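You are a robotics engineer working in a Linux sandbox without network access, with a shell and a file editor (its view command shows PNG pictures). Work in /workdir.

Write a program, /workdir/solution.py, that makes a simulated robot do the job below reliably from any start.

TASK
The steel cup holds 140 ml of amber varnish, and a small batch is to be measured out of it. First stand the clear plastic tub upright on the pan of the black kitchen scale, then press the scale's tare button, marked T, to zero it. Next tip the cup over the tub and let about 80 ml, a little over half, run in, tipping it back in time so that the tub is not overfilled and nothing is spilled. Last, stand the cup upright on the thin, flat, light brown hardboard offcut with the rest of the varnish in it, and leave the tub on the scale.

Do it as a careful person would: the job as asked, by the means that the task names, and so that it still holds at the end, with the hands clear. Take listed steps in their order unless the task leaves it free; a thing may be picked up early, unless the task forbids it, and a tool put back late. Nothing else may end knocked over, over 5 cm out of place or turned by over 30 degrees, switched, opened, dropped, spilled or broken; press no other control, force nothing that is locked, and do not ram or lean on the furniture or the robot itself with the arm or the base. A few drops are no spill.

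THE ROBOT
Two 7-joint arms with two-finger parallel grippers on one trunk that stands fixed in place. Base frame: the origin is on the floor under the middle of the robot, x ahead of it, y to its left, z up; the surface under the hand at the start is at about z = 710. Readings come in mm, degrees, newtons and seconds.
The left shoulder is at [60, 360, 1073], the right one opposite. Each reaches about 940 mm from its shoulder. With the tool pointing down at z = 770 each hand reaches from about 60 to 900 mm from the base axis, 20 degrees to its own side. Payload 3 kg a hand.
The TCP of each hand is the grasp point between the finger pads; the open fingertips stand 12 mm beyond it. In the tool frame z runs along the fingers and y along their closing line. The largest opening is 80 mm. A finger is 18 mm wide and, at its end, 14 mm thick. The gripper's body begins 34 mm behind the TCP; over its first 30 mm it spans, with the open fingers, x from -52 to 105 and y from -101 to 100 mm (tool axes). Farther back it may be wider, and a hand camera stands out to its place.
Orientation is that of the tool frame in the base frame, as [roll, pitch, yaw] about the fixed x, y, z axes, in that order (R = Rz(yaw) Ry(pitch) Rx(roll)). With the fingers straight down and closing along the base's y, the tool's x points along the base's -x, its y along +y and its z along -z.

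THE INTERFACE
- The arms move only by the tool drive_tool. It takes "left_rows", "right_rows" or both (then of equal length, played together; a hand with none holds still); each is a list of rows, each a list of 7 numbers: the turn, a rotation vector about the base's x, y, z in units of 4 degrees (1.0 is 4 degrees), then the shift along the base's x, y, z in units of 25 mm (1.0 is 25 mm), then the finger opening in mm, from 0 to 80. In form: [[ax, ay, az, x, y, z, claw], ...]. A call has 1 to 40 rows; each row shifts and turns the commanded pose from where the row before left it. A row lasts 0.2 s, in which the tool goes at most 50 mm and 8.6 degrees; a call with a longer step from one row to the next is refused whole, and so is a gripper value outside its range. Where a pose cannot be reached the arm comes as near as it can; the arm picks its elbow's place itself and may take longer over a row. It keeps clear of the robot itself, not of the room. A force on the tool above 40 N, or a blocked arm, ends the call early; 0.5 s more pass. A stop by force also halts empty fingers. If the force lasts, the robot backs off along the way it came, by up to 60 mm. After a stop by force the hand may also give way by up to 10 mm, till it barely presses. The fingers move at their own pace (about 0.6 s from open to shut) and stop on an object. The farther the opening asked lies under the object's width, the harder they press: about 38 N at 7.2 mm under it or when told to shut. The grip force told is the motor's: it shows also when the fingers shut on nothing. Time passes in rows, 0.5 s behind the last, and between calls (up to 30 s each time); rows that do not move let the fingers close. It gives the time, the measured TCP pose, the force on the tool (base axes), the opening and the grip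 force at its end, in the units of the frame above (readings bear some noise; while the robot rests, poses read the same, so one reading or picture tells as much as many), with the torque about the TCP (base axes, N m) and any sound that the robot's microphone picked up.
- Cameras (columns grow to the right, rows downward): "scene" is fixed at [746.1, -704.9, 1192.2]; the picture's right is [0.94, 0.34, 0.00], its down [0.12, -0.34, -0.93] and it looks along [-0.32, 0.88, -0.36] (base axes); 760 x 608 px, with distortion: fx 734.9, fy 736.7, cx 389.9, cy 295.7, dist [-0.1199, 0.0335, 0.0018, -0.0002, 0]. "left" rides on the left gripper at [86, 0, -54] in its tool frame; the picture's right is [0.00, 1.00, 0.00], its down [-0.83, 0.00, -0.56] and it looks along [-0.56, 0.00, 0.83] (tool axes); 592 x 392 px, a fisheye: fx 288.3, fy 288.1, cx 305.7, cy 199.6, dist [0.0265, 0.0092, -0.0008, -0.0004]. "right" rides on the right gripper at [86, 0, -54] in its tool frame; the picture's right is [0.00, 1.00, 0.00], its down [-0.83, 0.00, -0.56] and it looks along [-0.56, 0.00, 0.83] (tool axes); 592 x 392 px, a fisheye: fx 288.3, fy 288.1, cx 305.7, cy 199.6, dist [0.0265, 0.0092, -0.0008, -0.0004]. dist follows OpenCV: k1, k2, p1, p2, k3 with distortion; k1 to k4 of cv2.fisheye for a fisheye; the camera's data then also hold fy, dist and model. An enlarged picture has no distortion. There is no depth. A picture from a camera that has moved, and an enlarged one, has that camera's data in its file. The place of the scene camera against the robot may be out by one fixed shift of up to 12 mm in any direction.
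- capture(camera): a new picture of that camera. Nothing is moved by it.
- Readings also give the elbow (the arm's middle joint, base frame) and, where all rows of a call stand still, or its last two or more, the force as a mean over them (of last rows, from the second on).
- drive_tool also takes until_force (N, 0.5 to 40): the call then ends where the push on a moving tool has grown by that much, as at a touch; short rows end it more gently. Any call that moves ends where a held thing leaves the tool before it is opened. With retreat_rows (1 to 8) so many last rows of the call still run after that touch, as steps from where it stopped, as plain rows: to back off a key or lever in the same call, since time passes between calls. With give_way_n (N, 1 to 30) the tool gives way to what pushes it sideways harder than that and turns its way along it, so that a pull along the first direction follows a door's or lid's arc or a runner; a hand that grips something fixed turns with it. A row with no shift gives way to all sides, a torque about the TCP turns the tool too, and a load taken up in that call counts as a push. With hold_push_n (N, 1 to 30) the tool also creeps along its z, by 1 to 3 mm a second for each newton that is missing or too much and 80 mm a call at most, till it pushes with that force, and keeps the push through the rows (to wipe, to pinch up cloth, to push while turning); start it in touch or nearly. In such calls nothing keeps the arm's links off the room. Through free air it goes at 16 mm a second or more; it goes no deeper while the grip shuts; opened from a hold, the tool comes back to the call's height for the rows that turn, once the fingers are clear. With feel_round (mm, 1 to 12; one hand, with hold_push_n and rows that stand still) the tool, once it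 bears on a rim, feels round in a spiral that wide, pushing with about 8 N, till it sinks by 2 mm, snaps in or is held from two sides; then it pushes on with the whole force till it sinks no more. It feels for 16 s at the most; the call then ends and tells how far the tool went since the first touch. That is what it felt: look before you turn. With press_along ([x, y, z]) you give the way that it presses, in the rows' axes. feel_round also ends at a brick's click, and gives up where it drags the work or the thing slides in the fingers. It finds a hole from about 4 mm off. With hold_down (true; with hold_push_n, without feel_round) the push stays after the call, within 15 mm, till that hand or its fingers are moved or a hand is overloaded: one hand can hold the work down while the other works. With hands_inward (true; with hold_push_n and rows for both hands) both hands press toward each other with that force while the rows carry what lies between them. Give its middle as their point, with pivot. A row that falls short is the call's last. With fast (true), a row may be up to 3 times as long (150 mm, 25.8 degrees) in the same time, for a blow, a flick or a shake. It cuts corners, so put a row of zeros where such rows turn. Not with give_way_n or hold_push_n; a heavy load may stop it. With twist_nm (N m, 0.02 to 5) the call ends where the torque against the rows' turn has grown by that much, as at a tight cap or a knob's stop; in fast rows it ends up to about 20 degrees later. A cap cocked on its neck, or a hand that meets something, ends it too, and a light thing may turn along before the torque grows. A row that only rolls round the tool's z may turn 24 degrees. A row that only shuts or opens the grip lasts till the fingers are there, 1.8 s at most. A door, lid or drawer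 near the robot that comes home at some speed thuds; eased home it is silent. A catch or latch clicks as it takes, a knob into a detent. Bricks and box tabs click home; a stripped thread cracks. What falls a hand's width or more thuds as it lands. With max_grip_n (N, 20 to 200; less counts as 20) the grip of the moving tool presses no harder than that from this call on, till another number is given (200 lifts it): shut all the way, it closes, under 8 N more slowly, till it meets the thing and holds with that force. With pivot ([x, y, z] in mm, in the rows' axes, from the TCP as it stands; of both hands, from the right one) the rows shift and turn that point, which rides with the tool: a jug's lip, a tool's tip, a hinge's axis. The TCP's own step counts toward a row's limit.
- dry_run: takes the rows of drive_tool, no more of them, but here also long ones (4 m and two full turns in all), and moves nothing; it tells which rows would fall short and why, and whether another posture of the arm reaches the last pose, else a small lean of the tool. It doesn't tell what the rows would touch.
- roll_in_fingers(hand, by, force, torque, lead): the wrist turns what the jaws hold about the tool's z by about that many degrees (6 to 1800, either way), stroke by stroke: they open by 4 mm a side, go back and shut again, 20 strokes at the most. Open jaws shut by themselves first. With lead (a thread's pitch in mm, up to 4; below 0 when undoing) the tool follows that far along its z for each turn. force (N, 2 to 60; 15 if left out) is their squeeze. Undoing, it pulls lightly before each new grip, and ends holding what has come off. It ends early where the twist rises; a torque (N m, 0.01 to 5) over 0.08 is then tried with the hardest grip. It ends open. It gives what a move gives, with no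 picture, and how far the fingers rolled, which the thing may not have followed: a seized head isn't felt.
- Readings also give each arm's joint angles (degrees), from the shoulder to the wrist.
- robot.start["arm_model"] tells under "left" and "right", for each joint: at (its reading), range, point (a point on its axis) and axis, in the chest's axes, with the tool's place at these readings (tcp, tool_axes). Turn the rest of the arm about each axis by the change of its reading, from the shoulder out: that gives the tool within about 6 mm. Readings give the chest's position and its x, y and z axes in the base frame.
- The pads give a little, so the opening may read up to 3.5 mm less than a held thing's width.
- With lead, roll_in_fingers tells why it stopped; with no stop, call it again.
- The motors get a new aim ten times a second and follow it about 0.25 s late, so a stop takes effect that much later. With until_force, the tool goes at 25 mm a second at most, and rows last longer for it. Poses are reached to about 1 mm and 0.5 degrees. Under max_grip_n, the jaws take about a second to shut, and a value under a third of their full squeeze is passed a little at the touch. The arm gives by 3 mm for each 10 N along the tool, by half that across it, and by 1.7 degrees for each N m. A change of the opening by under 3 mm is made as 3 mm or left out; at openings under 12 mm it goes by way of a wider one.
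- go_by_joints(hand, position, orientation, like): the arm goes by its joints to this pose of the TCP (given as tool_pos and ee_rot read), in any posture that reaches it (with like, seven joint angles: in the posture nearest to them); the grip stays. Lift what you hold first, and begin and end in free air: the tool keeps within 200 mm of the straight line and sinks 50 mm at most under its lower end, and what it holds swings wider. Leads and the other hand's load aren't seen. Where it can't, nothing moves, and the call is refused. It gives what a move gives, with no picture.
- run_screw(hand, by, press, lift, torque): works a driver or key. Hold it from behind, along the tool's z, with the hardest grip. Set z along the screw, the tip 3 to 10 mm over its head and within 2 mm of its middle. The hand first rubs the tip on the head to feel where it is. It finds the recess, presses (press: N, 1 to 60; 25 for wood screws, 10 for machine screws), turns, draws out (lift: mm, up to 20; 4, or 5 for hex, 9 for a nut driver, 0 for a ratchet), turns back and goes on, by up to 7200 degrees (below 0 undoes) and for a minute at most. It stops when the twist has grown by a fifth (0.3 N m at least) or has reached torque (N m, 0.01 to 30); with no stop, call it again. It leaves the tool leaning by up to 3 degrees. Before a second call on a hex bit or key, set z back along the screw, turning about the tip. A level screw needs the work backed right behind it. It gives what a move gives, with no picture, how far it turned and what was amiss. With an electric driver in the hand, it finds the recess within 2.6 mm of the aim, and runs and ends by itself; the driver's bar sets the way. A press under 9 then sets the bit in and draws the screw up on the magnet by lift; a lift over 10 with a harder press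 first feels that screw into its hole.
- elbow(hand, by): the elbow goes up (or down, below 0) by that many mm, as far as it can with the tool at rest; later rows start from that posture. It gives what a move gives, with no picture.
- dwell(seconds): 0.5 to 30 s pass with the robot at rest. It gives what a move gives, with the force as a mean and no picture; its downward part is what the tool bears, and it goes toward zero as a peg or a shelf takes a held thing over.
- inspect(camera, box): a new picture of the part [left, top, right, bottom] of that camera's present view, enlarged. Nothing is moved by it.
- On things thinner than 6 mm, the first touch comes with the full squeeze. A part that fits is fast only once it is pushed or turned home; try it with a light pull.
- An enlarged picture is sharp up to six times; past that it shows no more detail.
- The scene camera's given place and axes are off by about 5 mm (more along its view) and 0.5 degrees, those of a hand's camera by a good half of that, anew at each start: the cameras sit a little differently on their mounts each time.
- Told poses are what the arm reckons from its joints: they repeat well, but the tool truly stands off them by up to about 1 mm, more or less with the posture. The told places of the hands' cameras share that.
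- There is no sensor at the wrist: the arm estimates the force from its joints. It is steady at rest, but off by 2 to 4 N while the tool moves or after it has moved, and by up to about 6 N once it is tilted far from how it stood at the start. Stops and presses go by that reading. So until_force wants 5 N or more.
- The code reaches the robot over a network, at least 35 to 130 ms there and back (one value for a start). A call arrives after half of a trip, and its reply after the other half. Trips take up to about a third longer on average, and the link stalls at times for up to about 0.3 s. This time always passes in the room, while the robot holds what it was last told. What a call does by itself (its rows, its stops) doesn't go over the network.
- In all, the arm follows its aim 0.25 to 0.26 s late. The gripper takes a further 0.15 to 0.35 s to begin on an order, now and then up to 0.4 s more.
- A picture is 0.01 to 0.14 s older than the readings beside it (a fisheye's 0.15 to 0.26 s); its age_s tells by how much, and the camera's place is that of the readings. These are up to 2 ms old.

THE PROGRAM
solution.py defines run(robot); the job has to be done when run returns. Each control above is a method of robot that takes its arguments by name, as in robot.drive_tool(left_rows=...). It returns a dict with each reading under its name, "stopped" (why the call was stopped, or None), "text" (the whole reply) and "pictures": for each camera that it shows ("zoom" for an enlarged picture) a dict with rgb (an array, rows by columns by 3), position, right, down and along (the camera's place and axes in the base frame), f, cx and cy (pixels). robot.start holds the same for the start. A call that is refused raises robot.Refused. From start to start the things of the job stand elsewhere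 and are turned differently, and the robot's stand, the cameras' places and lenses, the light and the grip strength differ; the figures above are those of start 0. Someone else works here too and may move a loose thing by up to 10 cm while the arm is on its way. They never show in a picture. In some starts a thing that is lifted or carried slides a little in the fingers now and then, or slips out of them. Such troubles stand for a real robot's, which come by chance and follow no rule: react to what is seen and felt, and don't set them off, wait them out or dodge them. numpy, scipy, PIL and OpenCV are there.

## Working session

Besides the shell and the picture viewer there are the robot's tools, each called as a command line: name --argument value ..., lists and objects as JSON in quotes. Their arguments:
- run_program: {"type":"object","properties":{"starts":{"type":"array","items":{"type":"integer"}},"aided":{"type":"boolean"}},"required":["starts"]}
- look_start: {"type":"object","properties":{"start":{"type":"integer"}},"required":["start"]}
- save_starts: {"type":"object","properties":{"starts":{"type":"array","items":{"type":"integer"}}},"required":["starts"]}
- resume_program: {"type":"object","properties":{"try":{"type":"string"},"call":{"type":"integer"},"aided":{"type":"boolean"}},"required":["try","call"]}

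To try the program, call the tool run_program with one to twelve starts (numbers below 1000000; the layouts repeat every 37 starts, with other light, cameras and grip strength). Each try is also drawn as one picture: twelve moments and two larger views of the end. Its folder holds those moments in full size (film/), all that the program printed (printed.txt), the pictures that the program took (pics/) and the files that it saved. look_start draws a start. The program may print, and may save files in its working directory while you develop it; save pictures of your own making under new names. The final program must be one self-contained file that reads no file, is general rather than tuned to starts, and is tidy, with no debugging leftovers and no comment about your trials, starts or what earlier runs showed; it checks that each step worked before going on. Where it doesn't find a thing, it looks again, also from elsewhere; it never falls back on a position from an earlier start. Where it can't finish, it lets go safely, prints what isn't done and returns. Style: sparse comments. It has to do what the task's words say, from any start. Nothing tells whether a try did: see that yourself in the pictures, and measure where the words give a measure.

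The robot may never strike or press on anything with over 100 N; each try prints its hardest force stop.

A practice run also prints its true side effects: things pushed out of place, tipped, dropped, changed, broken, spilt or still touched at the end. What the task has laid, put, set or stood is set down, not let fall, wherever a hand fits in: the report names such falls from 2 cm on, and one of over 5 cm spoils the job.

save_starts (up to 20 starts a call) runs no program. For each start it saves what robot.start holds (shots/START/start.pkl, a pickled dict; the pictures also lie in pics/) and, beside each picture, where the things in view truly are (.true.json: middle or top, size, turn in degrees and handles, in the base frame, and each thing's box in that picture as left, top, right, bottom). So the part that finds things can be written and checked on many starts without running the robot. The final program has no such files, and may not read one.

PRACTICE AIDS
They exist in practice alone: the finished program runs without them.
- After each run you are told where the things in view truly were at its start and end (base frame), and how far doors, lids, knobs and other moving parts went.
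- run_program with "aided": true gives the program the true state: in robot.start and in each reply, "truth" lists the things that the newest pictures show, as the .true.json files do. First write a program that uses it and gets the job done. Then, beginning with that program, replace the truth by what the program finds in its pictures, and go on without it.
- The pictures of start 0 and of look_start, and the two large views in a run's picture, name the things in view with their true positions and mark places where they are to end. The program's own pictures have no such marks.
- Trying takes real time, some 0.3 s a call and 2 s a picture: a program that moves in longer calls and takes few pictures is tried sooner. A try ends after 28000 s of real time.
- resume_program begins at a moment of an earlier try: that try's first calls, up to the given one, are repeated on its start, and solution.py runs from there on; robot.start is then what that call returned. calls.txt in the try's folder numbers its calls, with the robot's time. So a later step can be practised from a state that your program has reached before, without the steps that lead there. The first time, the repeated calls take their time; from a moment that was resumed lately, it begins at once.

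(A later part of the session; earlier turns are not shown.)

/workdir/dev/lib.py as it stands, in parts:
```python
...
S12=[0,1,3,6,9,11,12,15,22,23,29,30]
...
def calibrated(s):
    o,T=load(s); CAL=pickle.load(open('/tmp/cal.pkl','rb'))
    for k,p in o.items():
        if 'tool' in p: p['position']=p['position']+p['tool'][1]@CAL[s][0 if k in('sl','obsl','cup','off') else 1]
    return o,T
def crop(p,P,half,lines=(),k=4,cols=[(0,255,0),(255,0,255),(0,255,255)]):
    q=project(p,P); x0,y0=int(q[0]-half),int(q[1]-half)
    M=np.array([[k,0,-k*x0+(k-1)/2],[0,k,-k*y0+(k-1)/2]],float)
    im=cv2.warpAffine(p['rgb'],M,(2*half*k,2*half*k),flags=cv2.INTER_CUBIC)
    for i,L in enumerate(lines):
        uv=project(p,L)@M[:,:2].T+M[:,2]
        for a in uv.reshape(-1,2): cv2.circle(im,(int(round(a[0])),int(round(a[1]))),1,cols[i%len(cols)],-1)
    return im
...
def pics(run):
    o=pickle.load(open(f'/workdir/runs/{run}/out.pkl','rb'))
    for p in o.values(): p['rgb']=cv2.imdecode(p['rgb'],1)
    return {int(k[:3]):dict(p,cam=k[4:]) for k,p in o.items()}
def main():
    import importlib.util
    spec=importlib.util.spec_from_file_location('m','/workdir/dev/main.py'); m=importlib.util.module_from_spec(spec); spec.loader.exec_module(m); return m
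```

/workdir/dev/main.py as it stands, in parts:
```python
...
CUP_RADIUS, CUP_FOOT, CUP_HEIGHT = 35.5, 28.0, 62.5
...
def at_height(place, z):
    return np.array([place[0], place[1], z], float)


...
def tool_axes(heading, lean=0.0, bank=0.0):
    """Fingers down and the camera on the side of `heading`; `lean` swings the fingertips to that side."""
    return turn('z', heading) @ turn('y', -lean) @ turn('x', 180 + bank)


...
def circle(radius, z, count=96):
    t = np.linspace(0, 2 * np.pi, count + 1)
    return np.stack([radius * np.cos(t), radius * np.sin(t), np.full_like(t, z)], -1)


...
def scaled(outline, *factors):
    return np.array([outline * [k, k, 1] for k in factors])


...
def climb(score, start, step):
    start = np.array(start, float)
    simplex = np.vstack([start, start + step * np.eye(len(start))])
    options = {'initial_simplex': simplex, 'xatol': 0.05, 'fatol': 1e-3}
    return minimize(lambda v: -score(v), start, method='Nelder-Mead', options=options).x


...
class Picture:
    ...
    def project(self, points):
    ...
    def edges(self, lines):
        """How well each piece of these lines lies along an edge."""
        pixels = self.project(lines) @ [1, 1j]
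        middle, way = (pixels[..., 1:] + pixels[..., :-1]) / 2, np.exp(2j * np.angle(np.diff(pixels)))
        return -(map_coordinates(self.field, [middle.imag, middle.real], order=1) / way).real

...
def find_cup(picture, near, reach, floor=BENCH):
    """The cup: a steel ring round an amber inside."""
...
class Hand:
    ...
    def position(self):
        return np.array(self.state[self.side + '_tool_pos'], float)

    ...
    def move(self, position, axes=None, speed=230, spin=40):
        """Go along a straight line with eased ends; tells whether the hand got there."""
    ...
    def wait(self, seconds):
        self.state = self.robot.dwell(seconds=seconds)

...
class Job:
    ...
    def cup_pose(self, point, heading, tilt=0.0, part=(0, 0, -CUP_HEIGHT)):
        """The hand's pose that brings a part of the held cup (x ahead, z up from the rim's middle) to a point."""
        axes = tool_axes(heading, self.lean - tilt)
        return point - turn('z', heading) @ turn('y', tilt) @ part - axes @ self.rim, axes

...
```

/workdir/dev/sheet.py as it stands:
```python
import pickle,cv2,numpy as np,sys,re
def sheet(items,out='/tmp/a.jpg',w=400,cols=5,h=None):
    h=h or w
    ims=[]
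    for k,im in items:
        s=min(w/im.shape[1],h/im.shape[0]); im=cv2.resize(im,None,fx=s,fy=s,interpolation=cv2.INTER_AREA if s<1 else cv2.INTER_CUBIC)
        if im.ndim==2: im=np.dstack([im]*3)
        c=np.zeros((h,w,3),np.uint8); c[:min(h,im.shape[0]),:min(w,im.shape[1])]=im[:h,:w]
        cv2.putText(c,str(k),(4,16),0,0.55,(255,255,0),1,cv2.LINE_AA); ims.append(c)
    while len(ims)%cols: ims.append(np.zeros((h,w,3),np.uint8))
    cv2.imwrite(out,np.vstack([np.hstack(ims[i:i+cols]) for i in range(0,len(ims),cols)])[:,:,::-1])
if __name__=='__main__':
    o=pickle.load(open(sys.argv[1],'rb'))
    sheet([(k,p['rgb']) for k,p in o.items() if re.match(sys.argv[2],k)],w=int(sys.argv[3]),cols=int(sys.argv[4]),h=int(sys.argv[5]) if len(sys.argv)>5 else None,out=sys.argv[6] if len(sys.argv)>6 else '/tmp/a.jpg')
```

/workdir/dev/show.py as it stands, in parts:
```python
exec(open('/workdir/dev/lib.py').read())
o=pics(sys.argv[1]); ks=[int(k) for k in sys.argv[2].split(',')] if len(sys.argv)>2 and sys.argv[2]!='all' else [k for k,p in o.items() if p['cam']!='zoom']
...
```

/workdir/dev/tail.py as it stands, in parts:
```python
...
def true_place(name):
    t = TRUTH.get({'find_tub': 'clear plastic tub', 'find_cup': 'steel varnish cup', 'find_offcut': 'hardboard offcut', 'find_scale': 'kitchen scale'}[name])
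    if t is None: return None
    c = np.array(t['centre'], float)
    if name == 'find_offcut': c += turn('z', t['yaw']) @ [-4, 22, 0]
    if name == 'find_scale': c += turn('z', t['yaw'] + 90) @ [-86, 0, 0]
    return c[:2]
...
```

View /tmp/a.jpg

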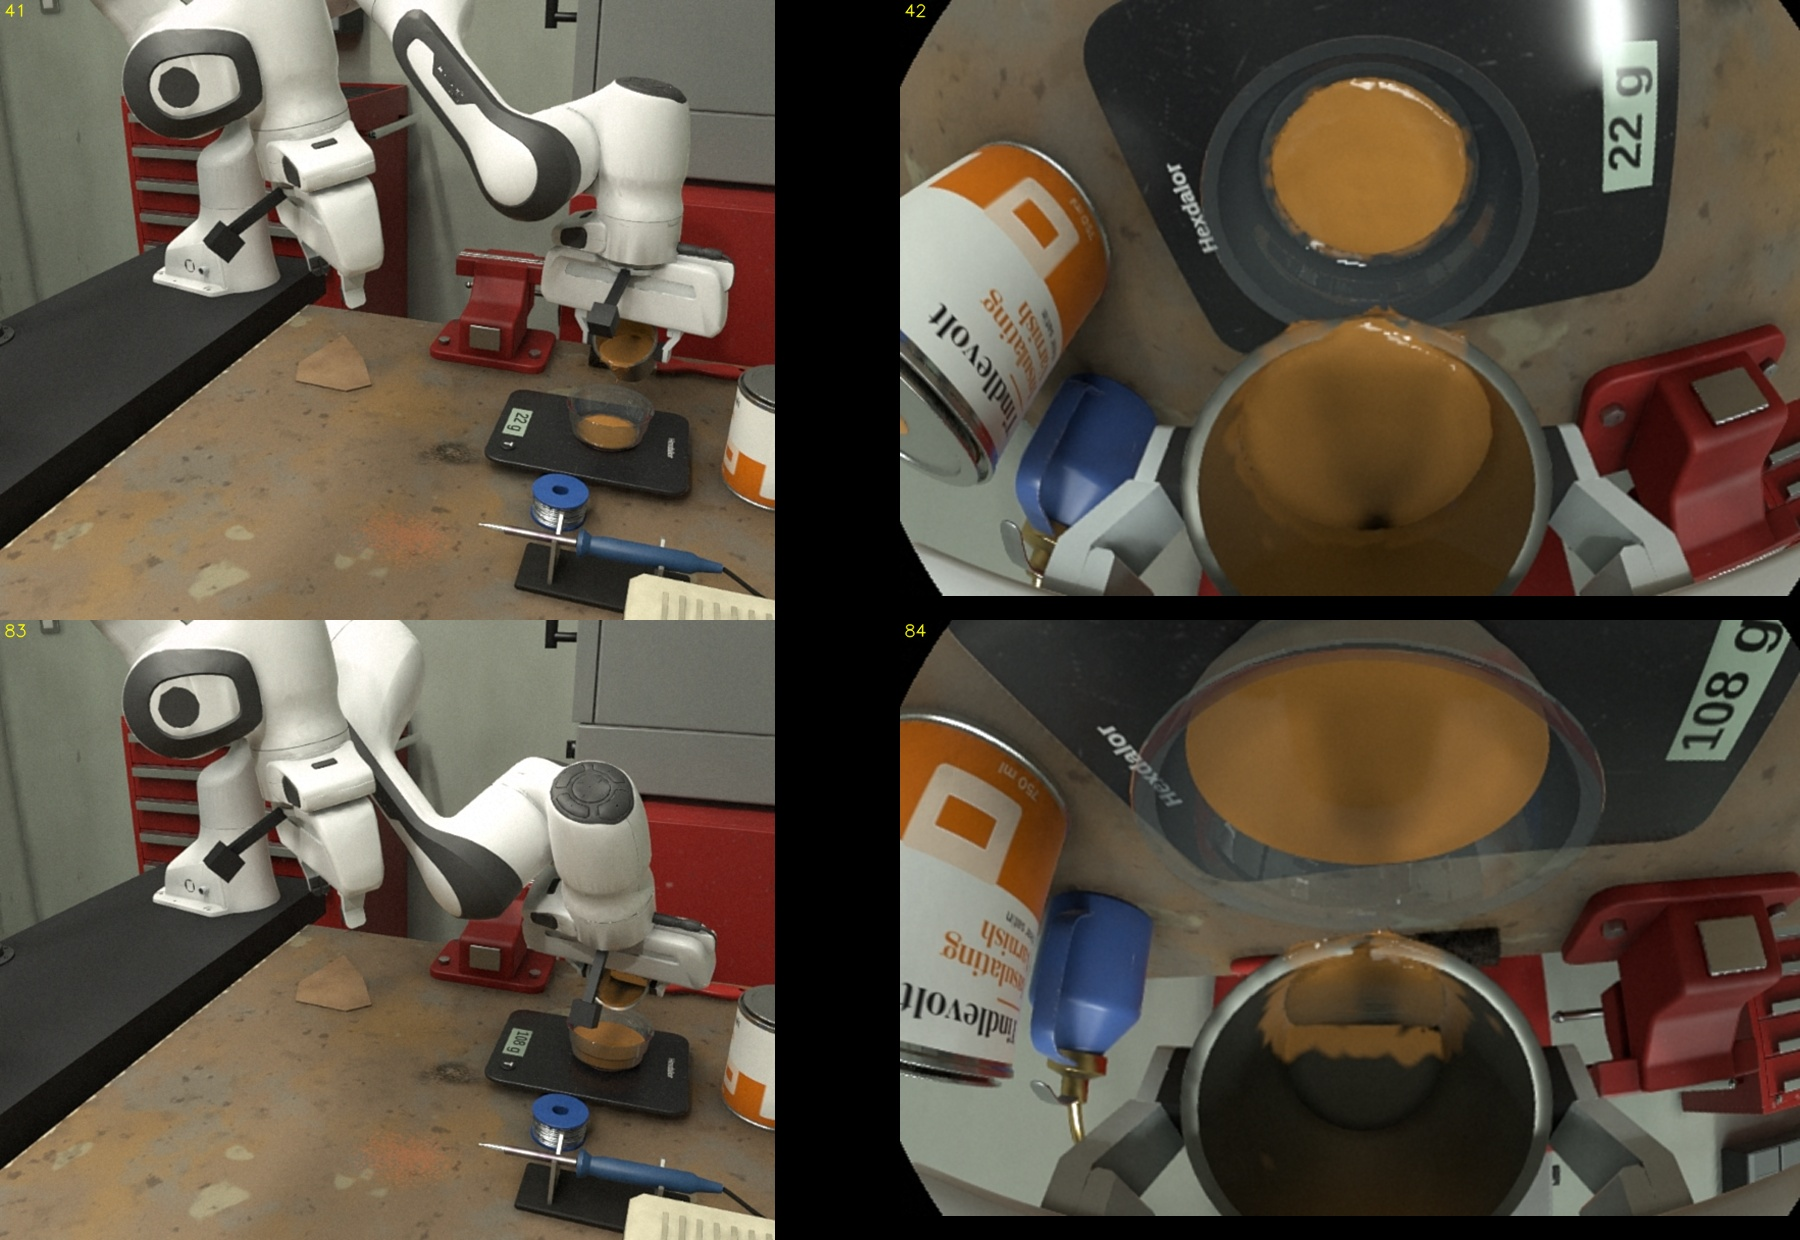

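View /workdir/runs/008_start0/film.png

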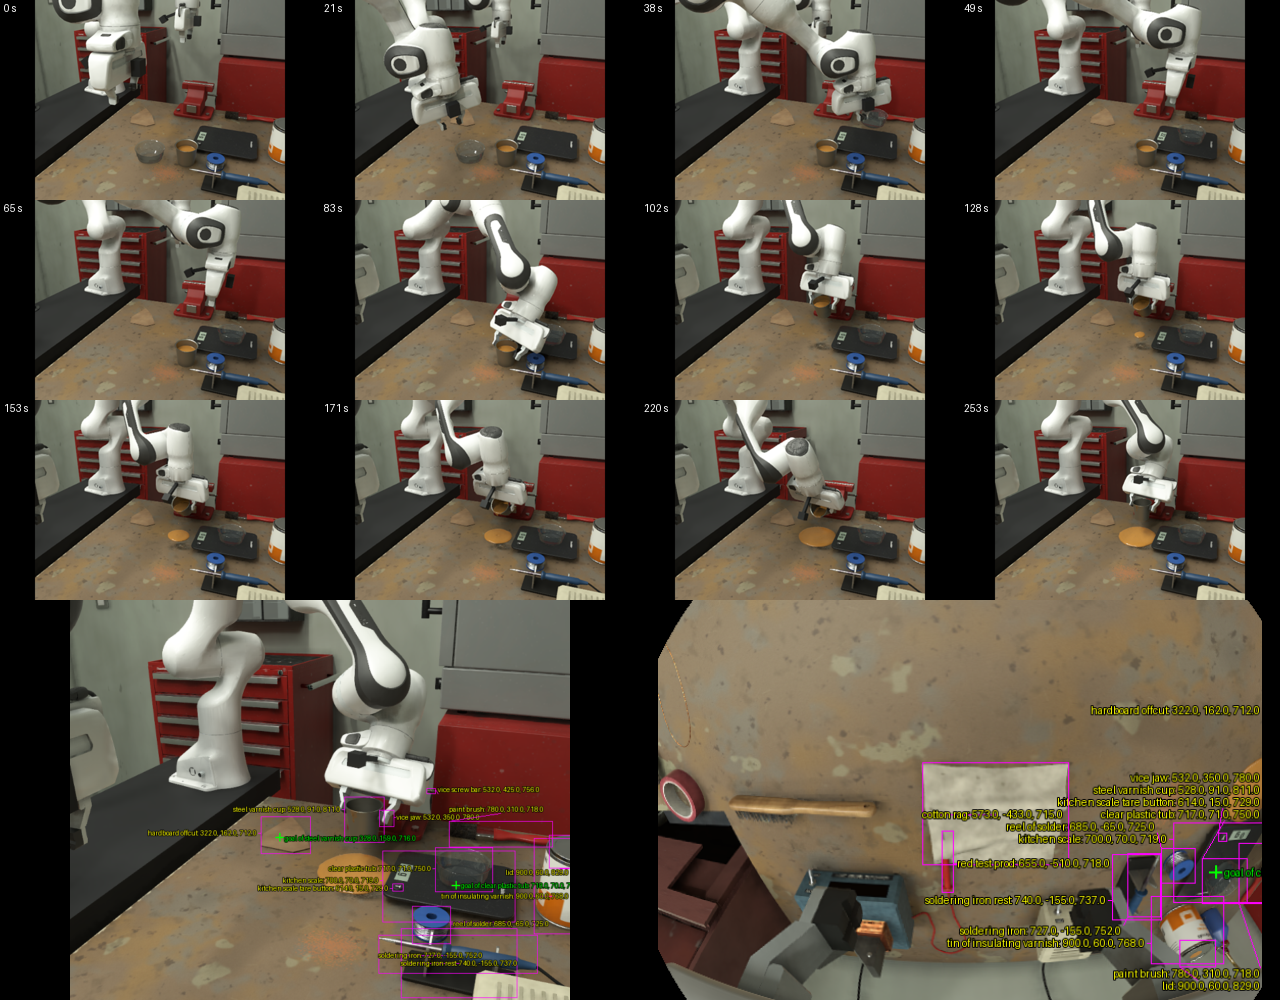

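```bash
cd /workdir; cat > /tmp/t.py <<'EOF'
exec(open('/workdir/dev/lib.py').read())
o=pics('007_start0'); m=main()
items=[]
def fit_ring(P,c,rs,zs,ax=np.eye(3)):
    best=[]
    for r in rs:
        for z in zs:
            e=np.minimum(P.edges(c+m.circle(r,z)@ax),1.5); best.append((e.mean(),r,z))
    best.sort(reverse=True); out=[]
    for b in best:
        if all(abs(b[1]-x[1])>1.5 or abs(b[2]-x[2])>4 for x in out): out.append(b)
        if len(out)==4: break
    return np.round(out,2)
for k in (12,98):
    P=m.Picture({**o[k],**m.CAMERA}); P.seen[:]=1
    rims=m.scaled(m.circle(32,0),1,35.5/32); ax=m.tool_axes(0,39.5)
    G=np.array([11,0,-10.3])+np.mgrid[-6:7,-5:6,-6:7].reshape(3,-1).T
    c=G[P.edges(G[:,None,None]+rims@ax).mean((1,2)).argmax()]
    c=m.climb(lambda v:P.edges(v+rims@ax).mean(),c,.5)
    R=fit_ring(P,c,np.arange(22,33,.25),np.arange(-62,-8,.5),ax); print(k,c,R)
    im=P.rgb.copy()
    for uv in P.project(c+m.circle(R[0,1],R[0,2])@ax): cv2.circle(im,(int(uv[0]),int(uv[1])),1,(0,255,0),-1)
    items.append((k,im[150:,130:480]))
for k in (42,84):
    P=m.Picture(o[k]); P.seen[:]=1
    G=np.array([717,71,0])+np.mgrid[-6:7,-6:7,-4:5].reshape(3,-1).T
    rims=np.array([m.circle(48.5,771),m.circle(45,771)])
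    c=G[P.edges(G[:,None,None]+rims).mean((1,2)).argmax()]
    c=m.climb(lambda v:P.edges(v+rims).mean(),c,.5)
    R=fit_ring(P,c,np.arange(34,46,.25),np.arange(728,760,.5)); print(k,c,R)
    im=P.rgb.copy()
    for uv in P.project(c+m.circle(R[0,1],R[0,2])): cv2.circle(im,(int(uv[0]),int(uv[1])),1,(0,255,0),-1)
    for uv in P.project(c+rims[0]): cv2.circle(im,(int(uv[0]),int(uv[1])),1,(255,0,255),-1)
    items.append((k,im[:242,130:480]))
sheet(items,w=800,cols=2,h=560)
for s in S12:
    oo,T=calibrated(s); P=m.Picture(oo['cup']); c=m.find_cup(P,T['steel varnish cup']['centre'],20)
    R=fit_ring(P,m.at_height(c,772.5),np.arange(28,32,.25),np.arange(-32,-8,.5)); print(s,R[:2].tolist())
EOF
python3 /tmp/t.py
```

```text
12 [ 13.4    0.29 -12.99] [[  1.11  30.25 -21.5 ]
 [  0.95  32.75 -26.5 ]
 [  0.89  28.25 -16.  ]
 [  0.85  26.5  -13.  ]]
98 [ 13.51   0.24 -13.31] [[  1.08  27.   -55.5 ]
 [  1.05  27.25 -60.  ]
 [  0.87  25.75 -51.  ]
 [  0.79  23.5  -47.5 ]]
42 [716.19  68.94   1.55] [[  1.4   34.75 735.5 ]
 [  1.24  34.5  742.  ]
 [  1.09  34.   746.5 ]
 [  1.08  36.   731.  ]]
84 [715.38  66.45   2.55] [[  1.17  43.   749.  ]
 [  1.09  41.25 751.5 ]
 [  0.93  38.25 753.5 ]
 [  0.84  36.5  754.5 ]]
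0 [[1.39, 30.5, -19.5], [1.37, 30.75, -26.0]]
1 [[1.42, 30.75, -24.0], [1.4, 31.25, -31.5]]
3 [[1.42, 31.25, -32.0], [1.39, 30.75, -24.5]]
6 [[1.47, 30.5, -22.0], [1.43, 31.0, -26.5]]
9 [[1.35, 30.75, -27.0], [1.34, 28.0, -13.0]]
11 [[1.47, 30.25, -19.5], [1.45, 31.0, -24.0]]
12 [[1.33, 28.0, -16.0], [1.3, 28.75, -20.5]]
15 [[1.48, 30.25, -18.5], [1.41, 30.75, -29.0]]
22 [[1.4, 31.0, -24.5], [1.38, 31.0, -29.5]]
23 [[1.46, 30.5, -19.0], [1.43, 31.0, -23.5]]
29 [[1.37, 30.75, -28.0], [1.34, 28.0, -13.5]]
30 [[1.39, 31.25, -31.0], [1.37, 28.5, -14.5]]
```

View /tmp/a.jpg

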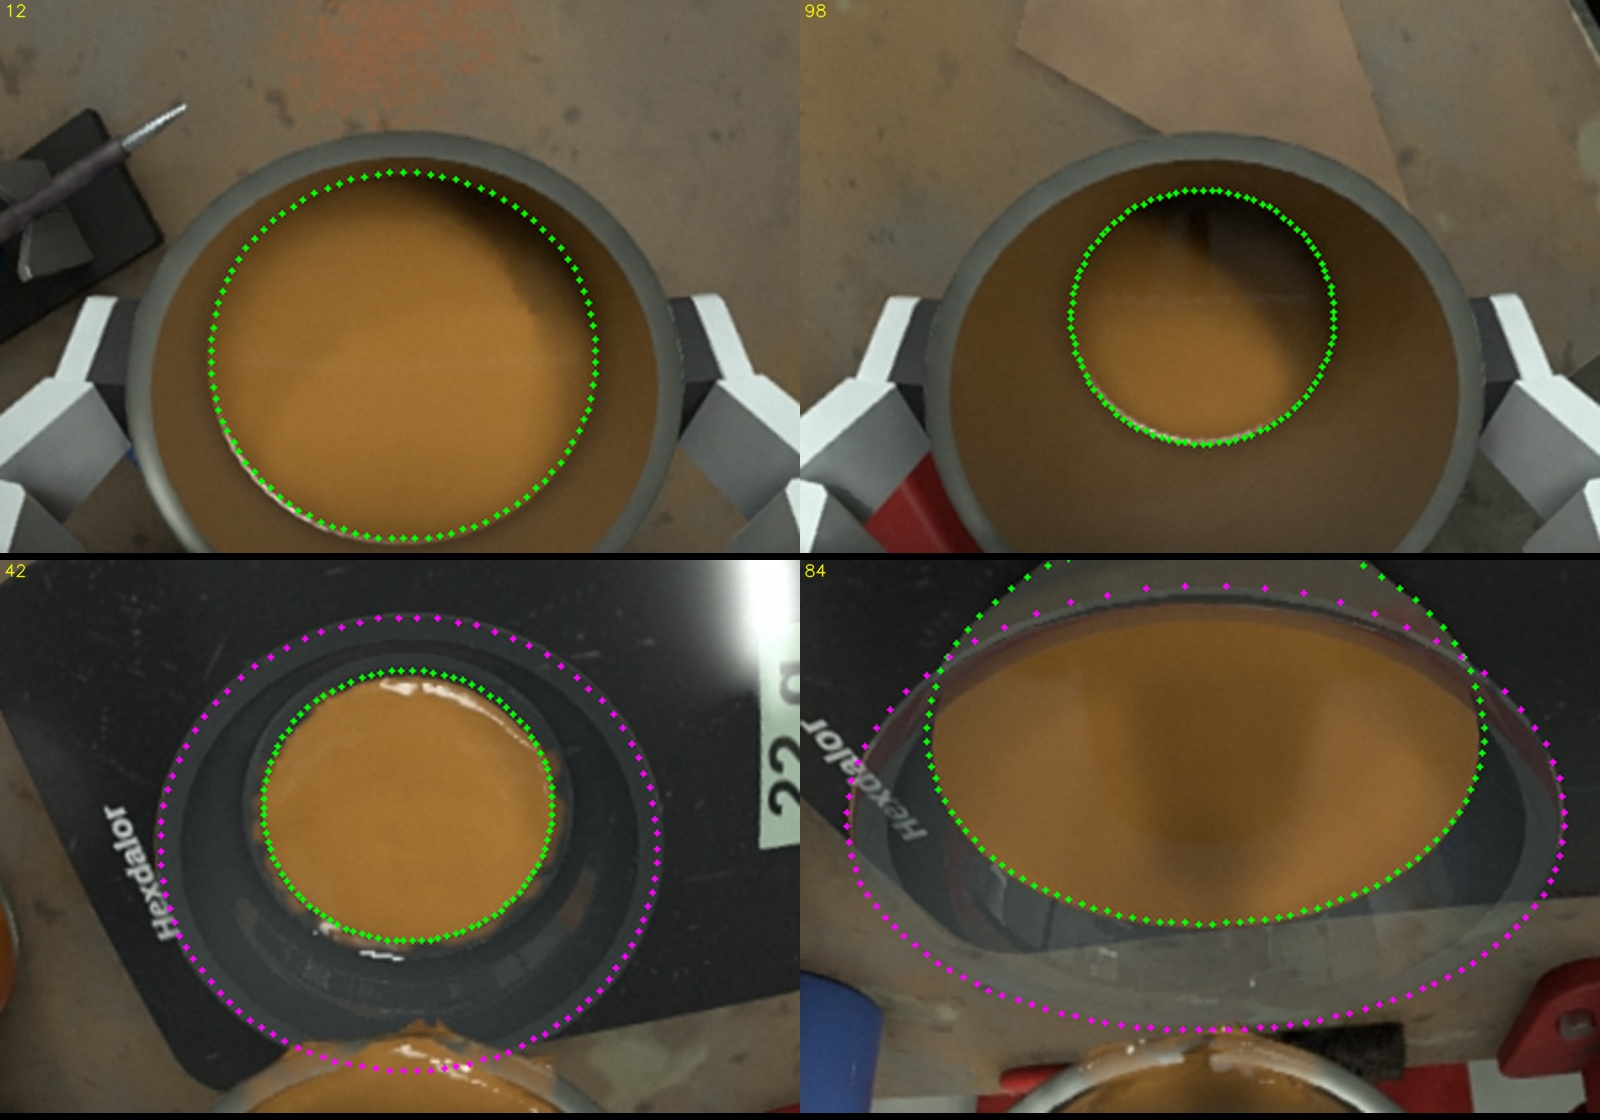

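```bash
cd /workdir; cat > /tmp/t.py <<'EOF'
exec(open('/workdir/dev/lib.py').read())
m=main()
rad=lambda z: 32.3+0.0956*z
def vol(z): 
    h=z+61; a,b=rad(z),rad(-61); return np.pi*h*(a*a+a*b+b*b)/3000
items=[]
for s in S12:
    oo,T=calibrated(s); out=[]
    for key in ('cup','obsr','sr'):
        P=m.Picture(oo[key]); c=m.find_cup(P,T['steel varnish cup']['centre'],20)
        if c is None: continue
        zs=np.arange(-40,-5,.5); sc=[]
        for z in zs:
            L=m.at_height(c,772.5)+m.circle(rad(z),z)
            # visible part only
            t=(772.5-L[:,2])/(P.position[2]-L[:,2]); X=L+(P.position-L)*t[:,None]
            vis=np.hypot(*(X[:,:2]-c).T)[1:]<30
            sc.append(np.minimum(P.edges(L),2)[vis].mean() if vis.sum()>15 else 0)
        z=zs[np.argmax(sc)]; out.append((key,float(z),round(vol(z))))
        if key=='obsr': items.append((s,crop(oo[key],[*c,765],45,[m.at_height(c,772.5)+m.circle(rad(z),z,40)],k=4)))
    print(s,out)
sheet(items,w=320,cols=6)
EOF
python3 /tmp/t.py
```

```text
0 [('cup', -22.0, 98), ('obsr', -20.5, 103), ('sr', -5.5, 148)]
1 [('cup', -21.0, 101), ('obsr', -19.5, 106), ('sr', -5.5, 148)]
3 [('cup', -21.5, 100), ('obsr', -20.0, 104), ('sr', -5.5, 148)]
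6 [('cup', -21.5, 100), ('obsr', -19.5, 106), ('sr', -6.0, 147)]
9 [('cup', -24.0, 93), ('obsr', -20.0, 104), ('sr', -5.5, 148)]
11 [('cup', -21.0, 101), ('obsr', -18.0, 110), ('sr', -7.0, 144)]
12 [('cup', -25.0, 90), ('obsr', -20.5, 103), ('sr', -20.0, 104)]
15 [('cup', -22.5, 97), ('obsr', -19.5, 106), ('sr', -5.5, 148)]
22 [('cup', -23.5, 94), ('obsr', -20.0, 104), ('sr', -5.5, 148)]
23 [('cup', -19.5, 106), ('obsr', -23.5, 94), ('sr', -5.5, 148)]
29 [('cup', -24.0, 93), ('obsr', -20.5, 103), ('sr', -5.5, 148)]
30 [('cup', -24.0, 93), ('obsr', -17.5, 112), ('sr', -5.5, 148)]
```

View /tmp/a.jpg

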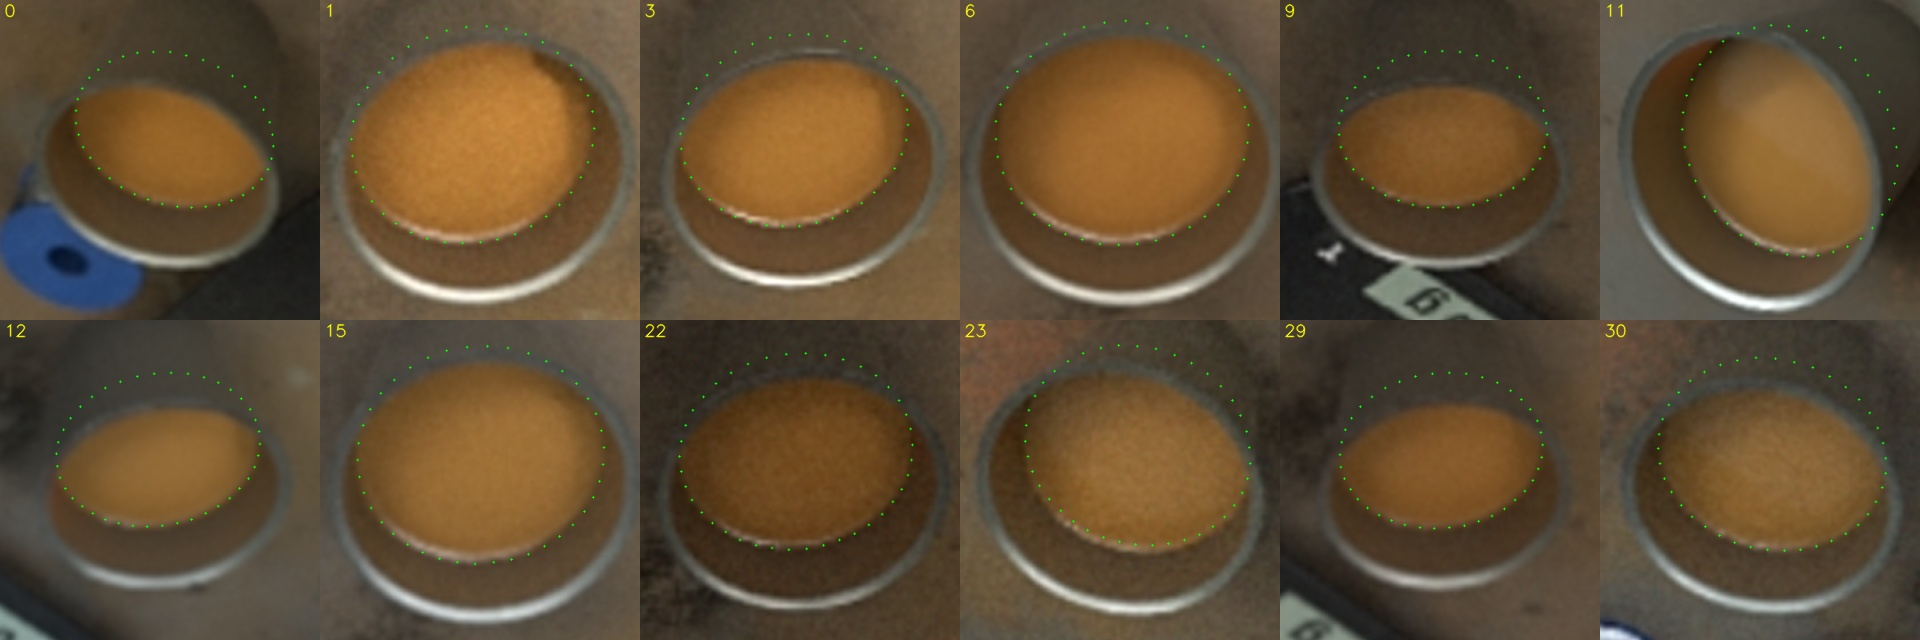

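```bash
cd /workdir; cat > dev/e6.py <<'EOF'
def run(robot):
    job = Job(robot); job.left.opening = 0
    job.rim = np.array([10.9, -0.1, -10.3]); job.lean = 39.5
    heading = -125
    lip = np.array([520., -40., 850.])
    for tilt in [0, 20, 35, 45, 55, 65, 75, 85, 95]:
        ok = job.left.move(*job.cup_pose(lip, heading, tilt, (CUP_RADIUS, 0, 0)), speed=100, spin=15); job.left.wait(3)
        print(tilt, ok, job.left.state['left_ee_rot'], job.left.state['left_contact_force'], job.left.width)
    job.left.wait(30); job.left.wait(20)
    for tilt in [60, 30, 0]:
        job.left.move(*job.cup_pose(lip, heading, tilt, (CUP_RADIUS, 0, 0)), speed=100, spin=15)
    job.left.wait(5); print(job.left.state['left_contact_force'])
    robot.capture(camera='left')
EOF
cat dev/main.py dev/e6.py > solution.py
```

```text
(no output)
```

resume_program --try "runs/007_start0" --call 58 --aided true

```text
start 0: the program ran to its end; ended at 207 s after 25 calls; force stops 0; side effects: spilled 100 ml or g; varnish cup is still touched; something was spilt; picture: runs/009_start0/film.png
truly, at the start (base frame, mm): clear plastic tub middle [478.0, -98.0, 732.0], turned 102.0 degrees; kitchen scale pan top [718.0, 70.0, 728.0], turned -90.0 degrees; kitchen scale tare button middle [614.0, 15.0, 729.0], slid to -0.0 (shut 0.0, open 2.0); steel varnish cup middle [593.0, -76.0, 742.0], turned 2.0 degrees; hardboard offcut middle [322.0, 162.0, 712.0], turned -140.0 degrees; vice jaw middle [532.0, 350.0, 780.0], slid to 0.0 (shut 0.0, open 80.0); cotton rag middle [573.0, -433.0, 715.0], its own corners [[658.0, -333.0, 711.0], [481.0, -339.0, 714.0], [482.0, -531.0, 713.0], [665.0, -529.0, 712.0]], 87% lying open; vice screw bar middle [532.0, 425.0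, 756.0], turned to 0.0 degrees (shut 0.0, open 200.0); reel of solder middle [685.0, -65.0, 725.0], turned -180.0 degrees; soldering station switch middle [743.0, -312.0, 744.0], turned to -22.0 degrees (shut -22.0, open 22.0); soldering iron middle [727.0, -155.0, 752.0], turned 180.0 degrees; soldering iron rest middle [740.0, -155.0, 737.0], turned 180.0 degrees; kitchen scale middle [700.0, 70.0, 719.0], turned -90.0 degrees; soldering station middle [820.0, -280.0, 752.0], turned 180.0 degrees; red test prod middle [655.0, -510.0, 718.0], turned 180.0 degrees; paint brush middle [780.0, 310.0, 718.0], turned -177.0 degrees
truly, at the end (base frame, mm): clear plastic tub middle [717.0, 71.0, 750.0], turned 88.0 degrees; kitchen scale pan top [718.0, 70.0, 728.0], turned -90.0 degrees; kitchen scale tare button middle [614.0, 15.0, 729.0], slid to -0.0 (shut 0.0, open 2.0); steel varnish cup middle [541.0, -10.0, 818.0], turned -1.0 degrees; hardboard offcut middle [322.0, 162.0, 712.0], turned -140.0 degrees; reel of solder middle [685.0, -65.0, 725.0], turned -180.0 degrees; kitchen scale middle [700.0, 70.0, 719.0], turned -90.0 degrees; soldering iron rest middle [740.0, -155.0, 737.0], turned 180.0 degrees; soldering iron middle [727.0, -155.0, 752.0], turned 180.0 degrees; cotton rag middle [573.0, -433.0, 715.0], its own corners [[658.0, -333.0, 711.0], [481.0, -339.0, 714.0], [482.0, -531.0, 713.0], [665.0, -529.0, 712.0]], 87% lying open; vice jaw middle [532.0, 350.0, 780.0], slid to 0.0 (shut 0.0, open 80.0); lid middle [900.0, 60.0, 829.0], turned -90.0 degrees; tin of insulating varnish middle [900.0, 60.0, 768.0], turned -90.0 degrees; soldering station switch middle [743.0, -312.0, 744.0], turned to -22.0 degrees (shut -22.0, open 22.0); red test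 prod middle [655.0, -510.0, 718.0], turned 180.0 degrees; soldering station middle [820.0, -280.0, 752.0], turned 180.0 degrees
truly, parts that move: kitchen scale tare button slides from 0 (shut) to 2 (open) mm: -0 at the start, -0 to -0 on the way, -0 at the end; vice jaw slides from 0 (shut) to 80 (open) mm: 0 at the start, 0 to 0 on the way, 0 at the end; vice screw bar turns from 0 (shut) to 200 (open) degrees: 0 at the start, 0 to 0 on the way, 0 at the end; soldering station switch turns from -22 (shut) to 22 (open) degrees: -22 at the start, -22 to -22 on the way, -22 at the end
0 True [180.0, -39.6, -124.9] [0.7, -0.5, -1.7] 68.6
20 True [-179.9, -19.4, -125.3] [0.8, 0.2, -2.3] 68.6
35 True [-179.7, -4.5, -125.0] [1.1, -0.5, -2.9] 68.6
45 True [-179.8, 5.3, -124.8] [1.0, -0.6, -3.1] 68.6
55 True [179.9, 15.8, -125.1] [2.2, -1.0, -2.4] 68.6
65 True [179.8, 25.3, -124.9] [1.8, -0.9, -1.4] 68.6
75 True [-179.8, 35.4, -125.0] [1.6, -0.1, -1.7] 68.2
85 True [179.8, 45.6, -125.1] [0.7, 0.5, -1.3] 68.2
95 True [179.7, 55.7, -125.2] [2.3, 0.7, -1.7] 68.2
[0.2, 0.0, -1.1]
```

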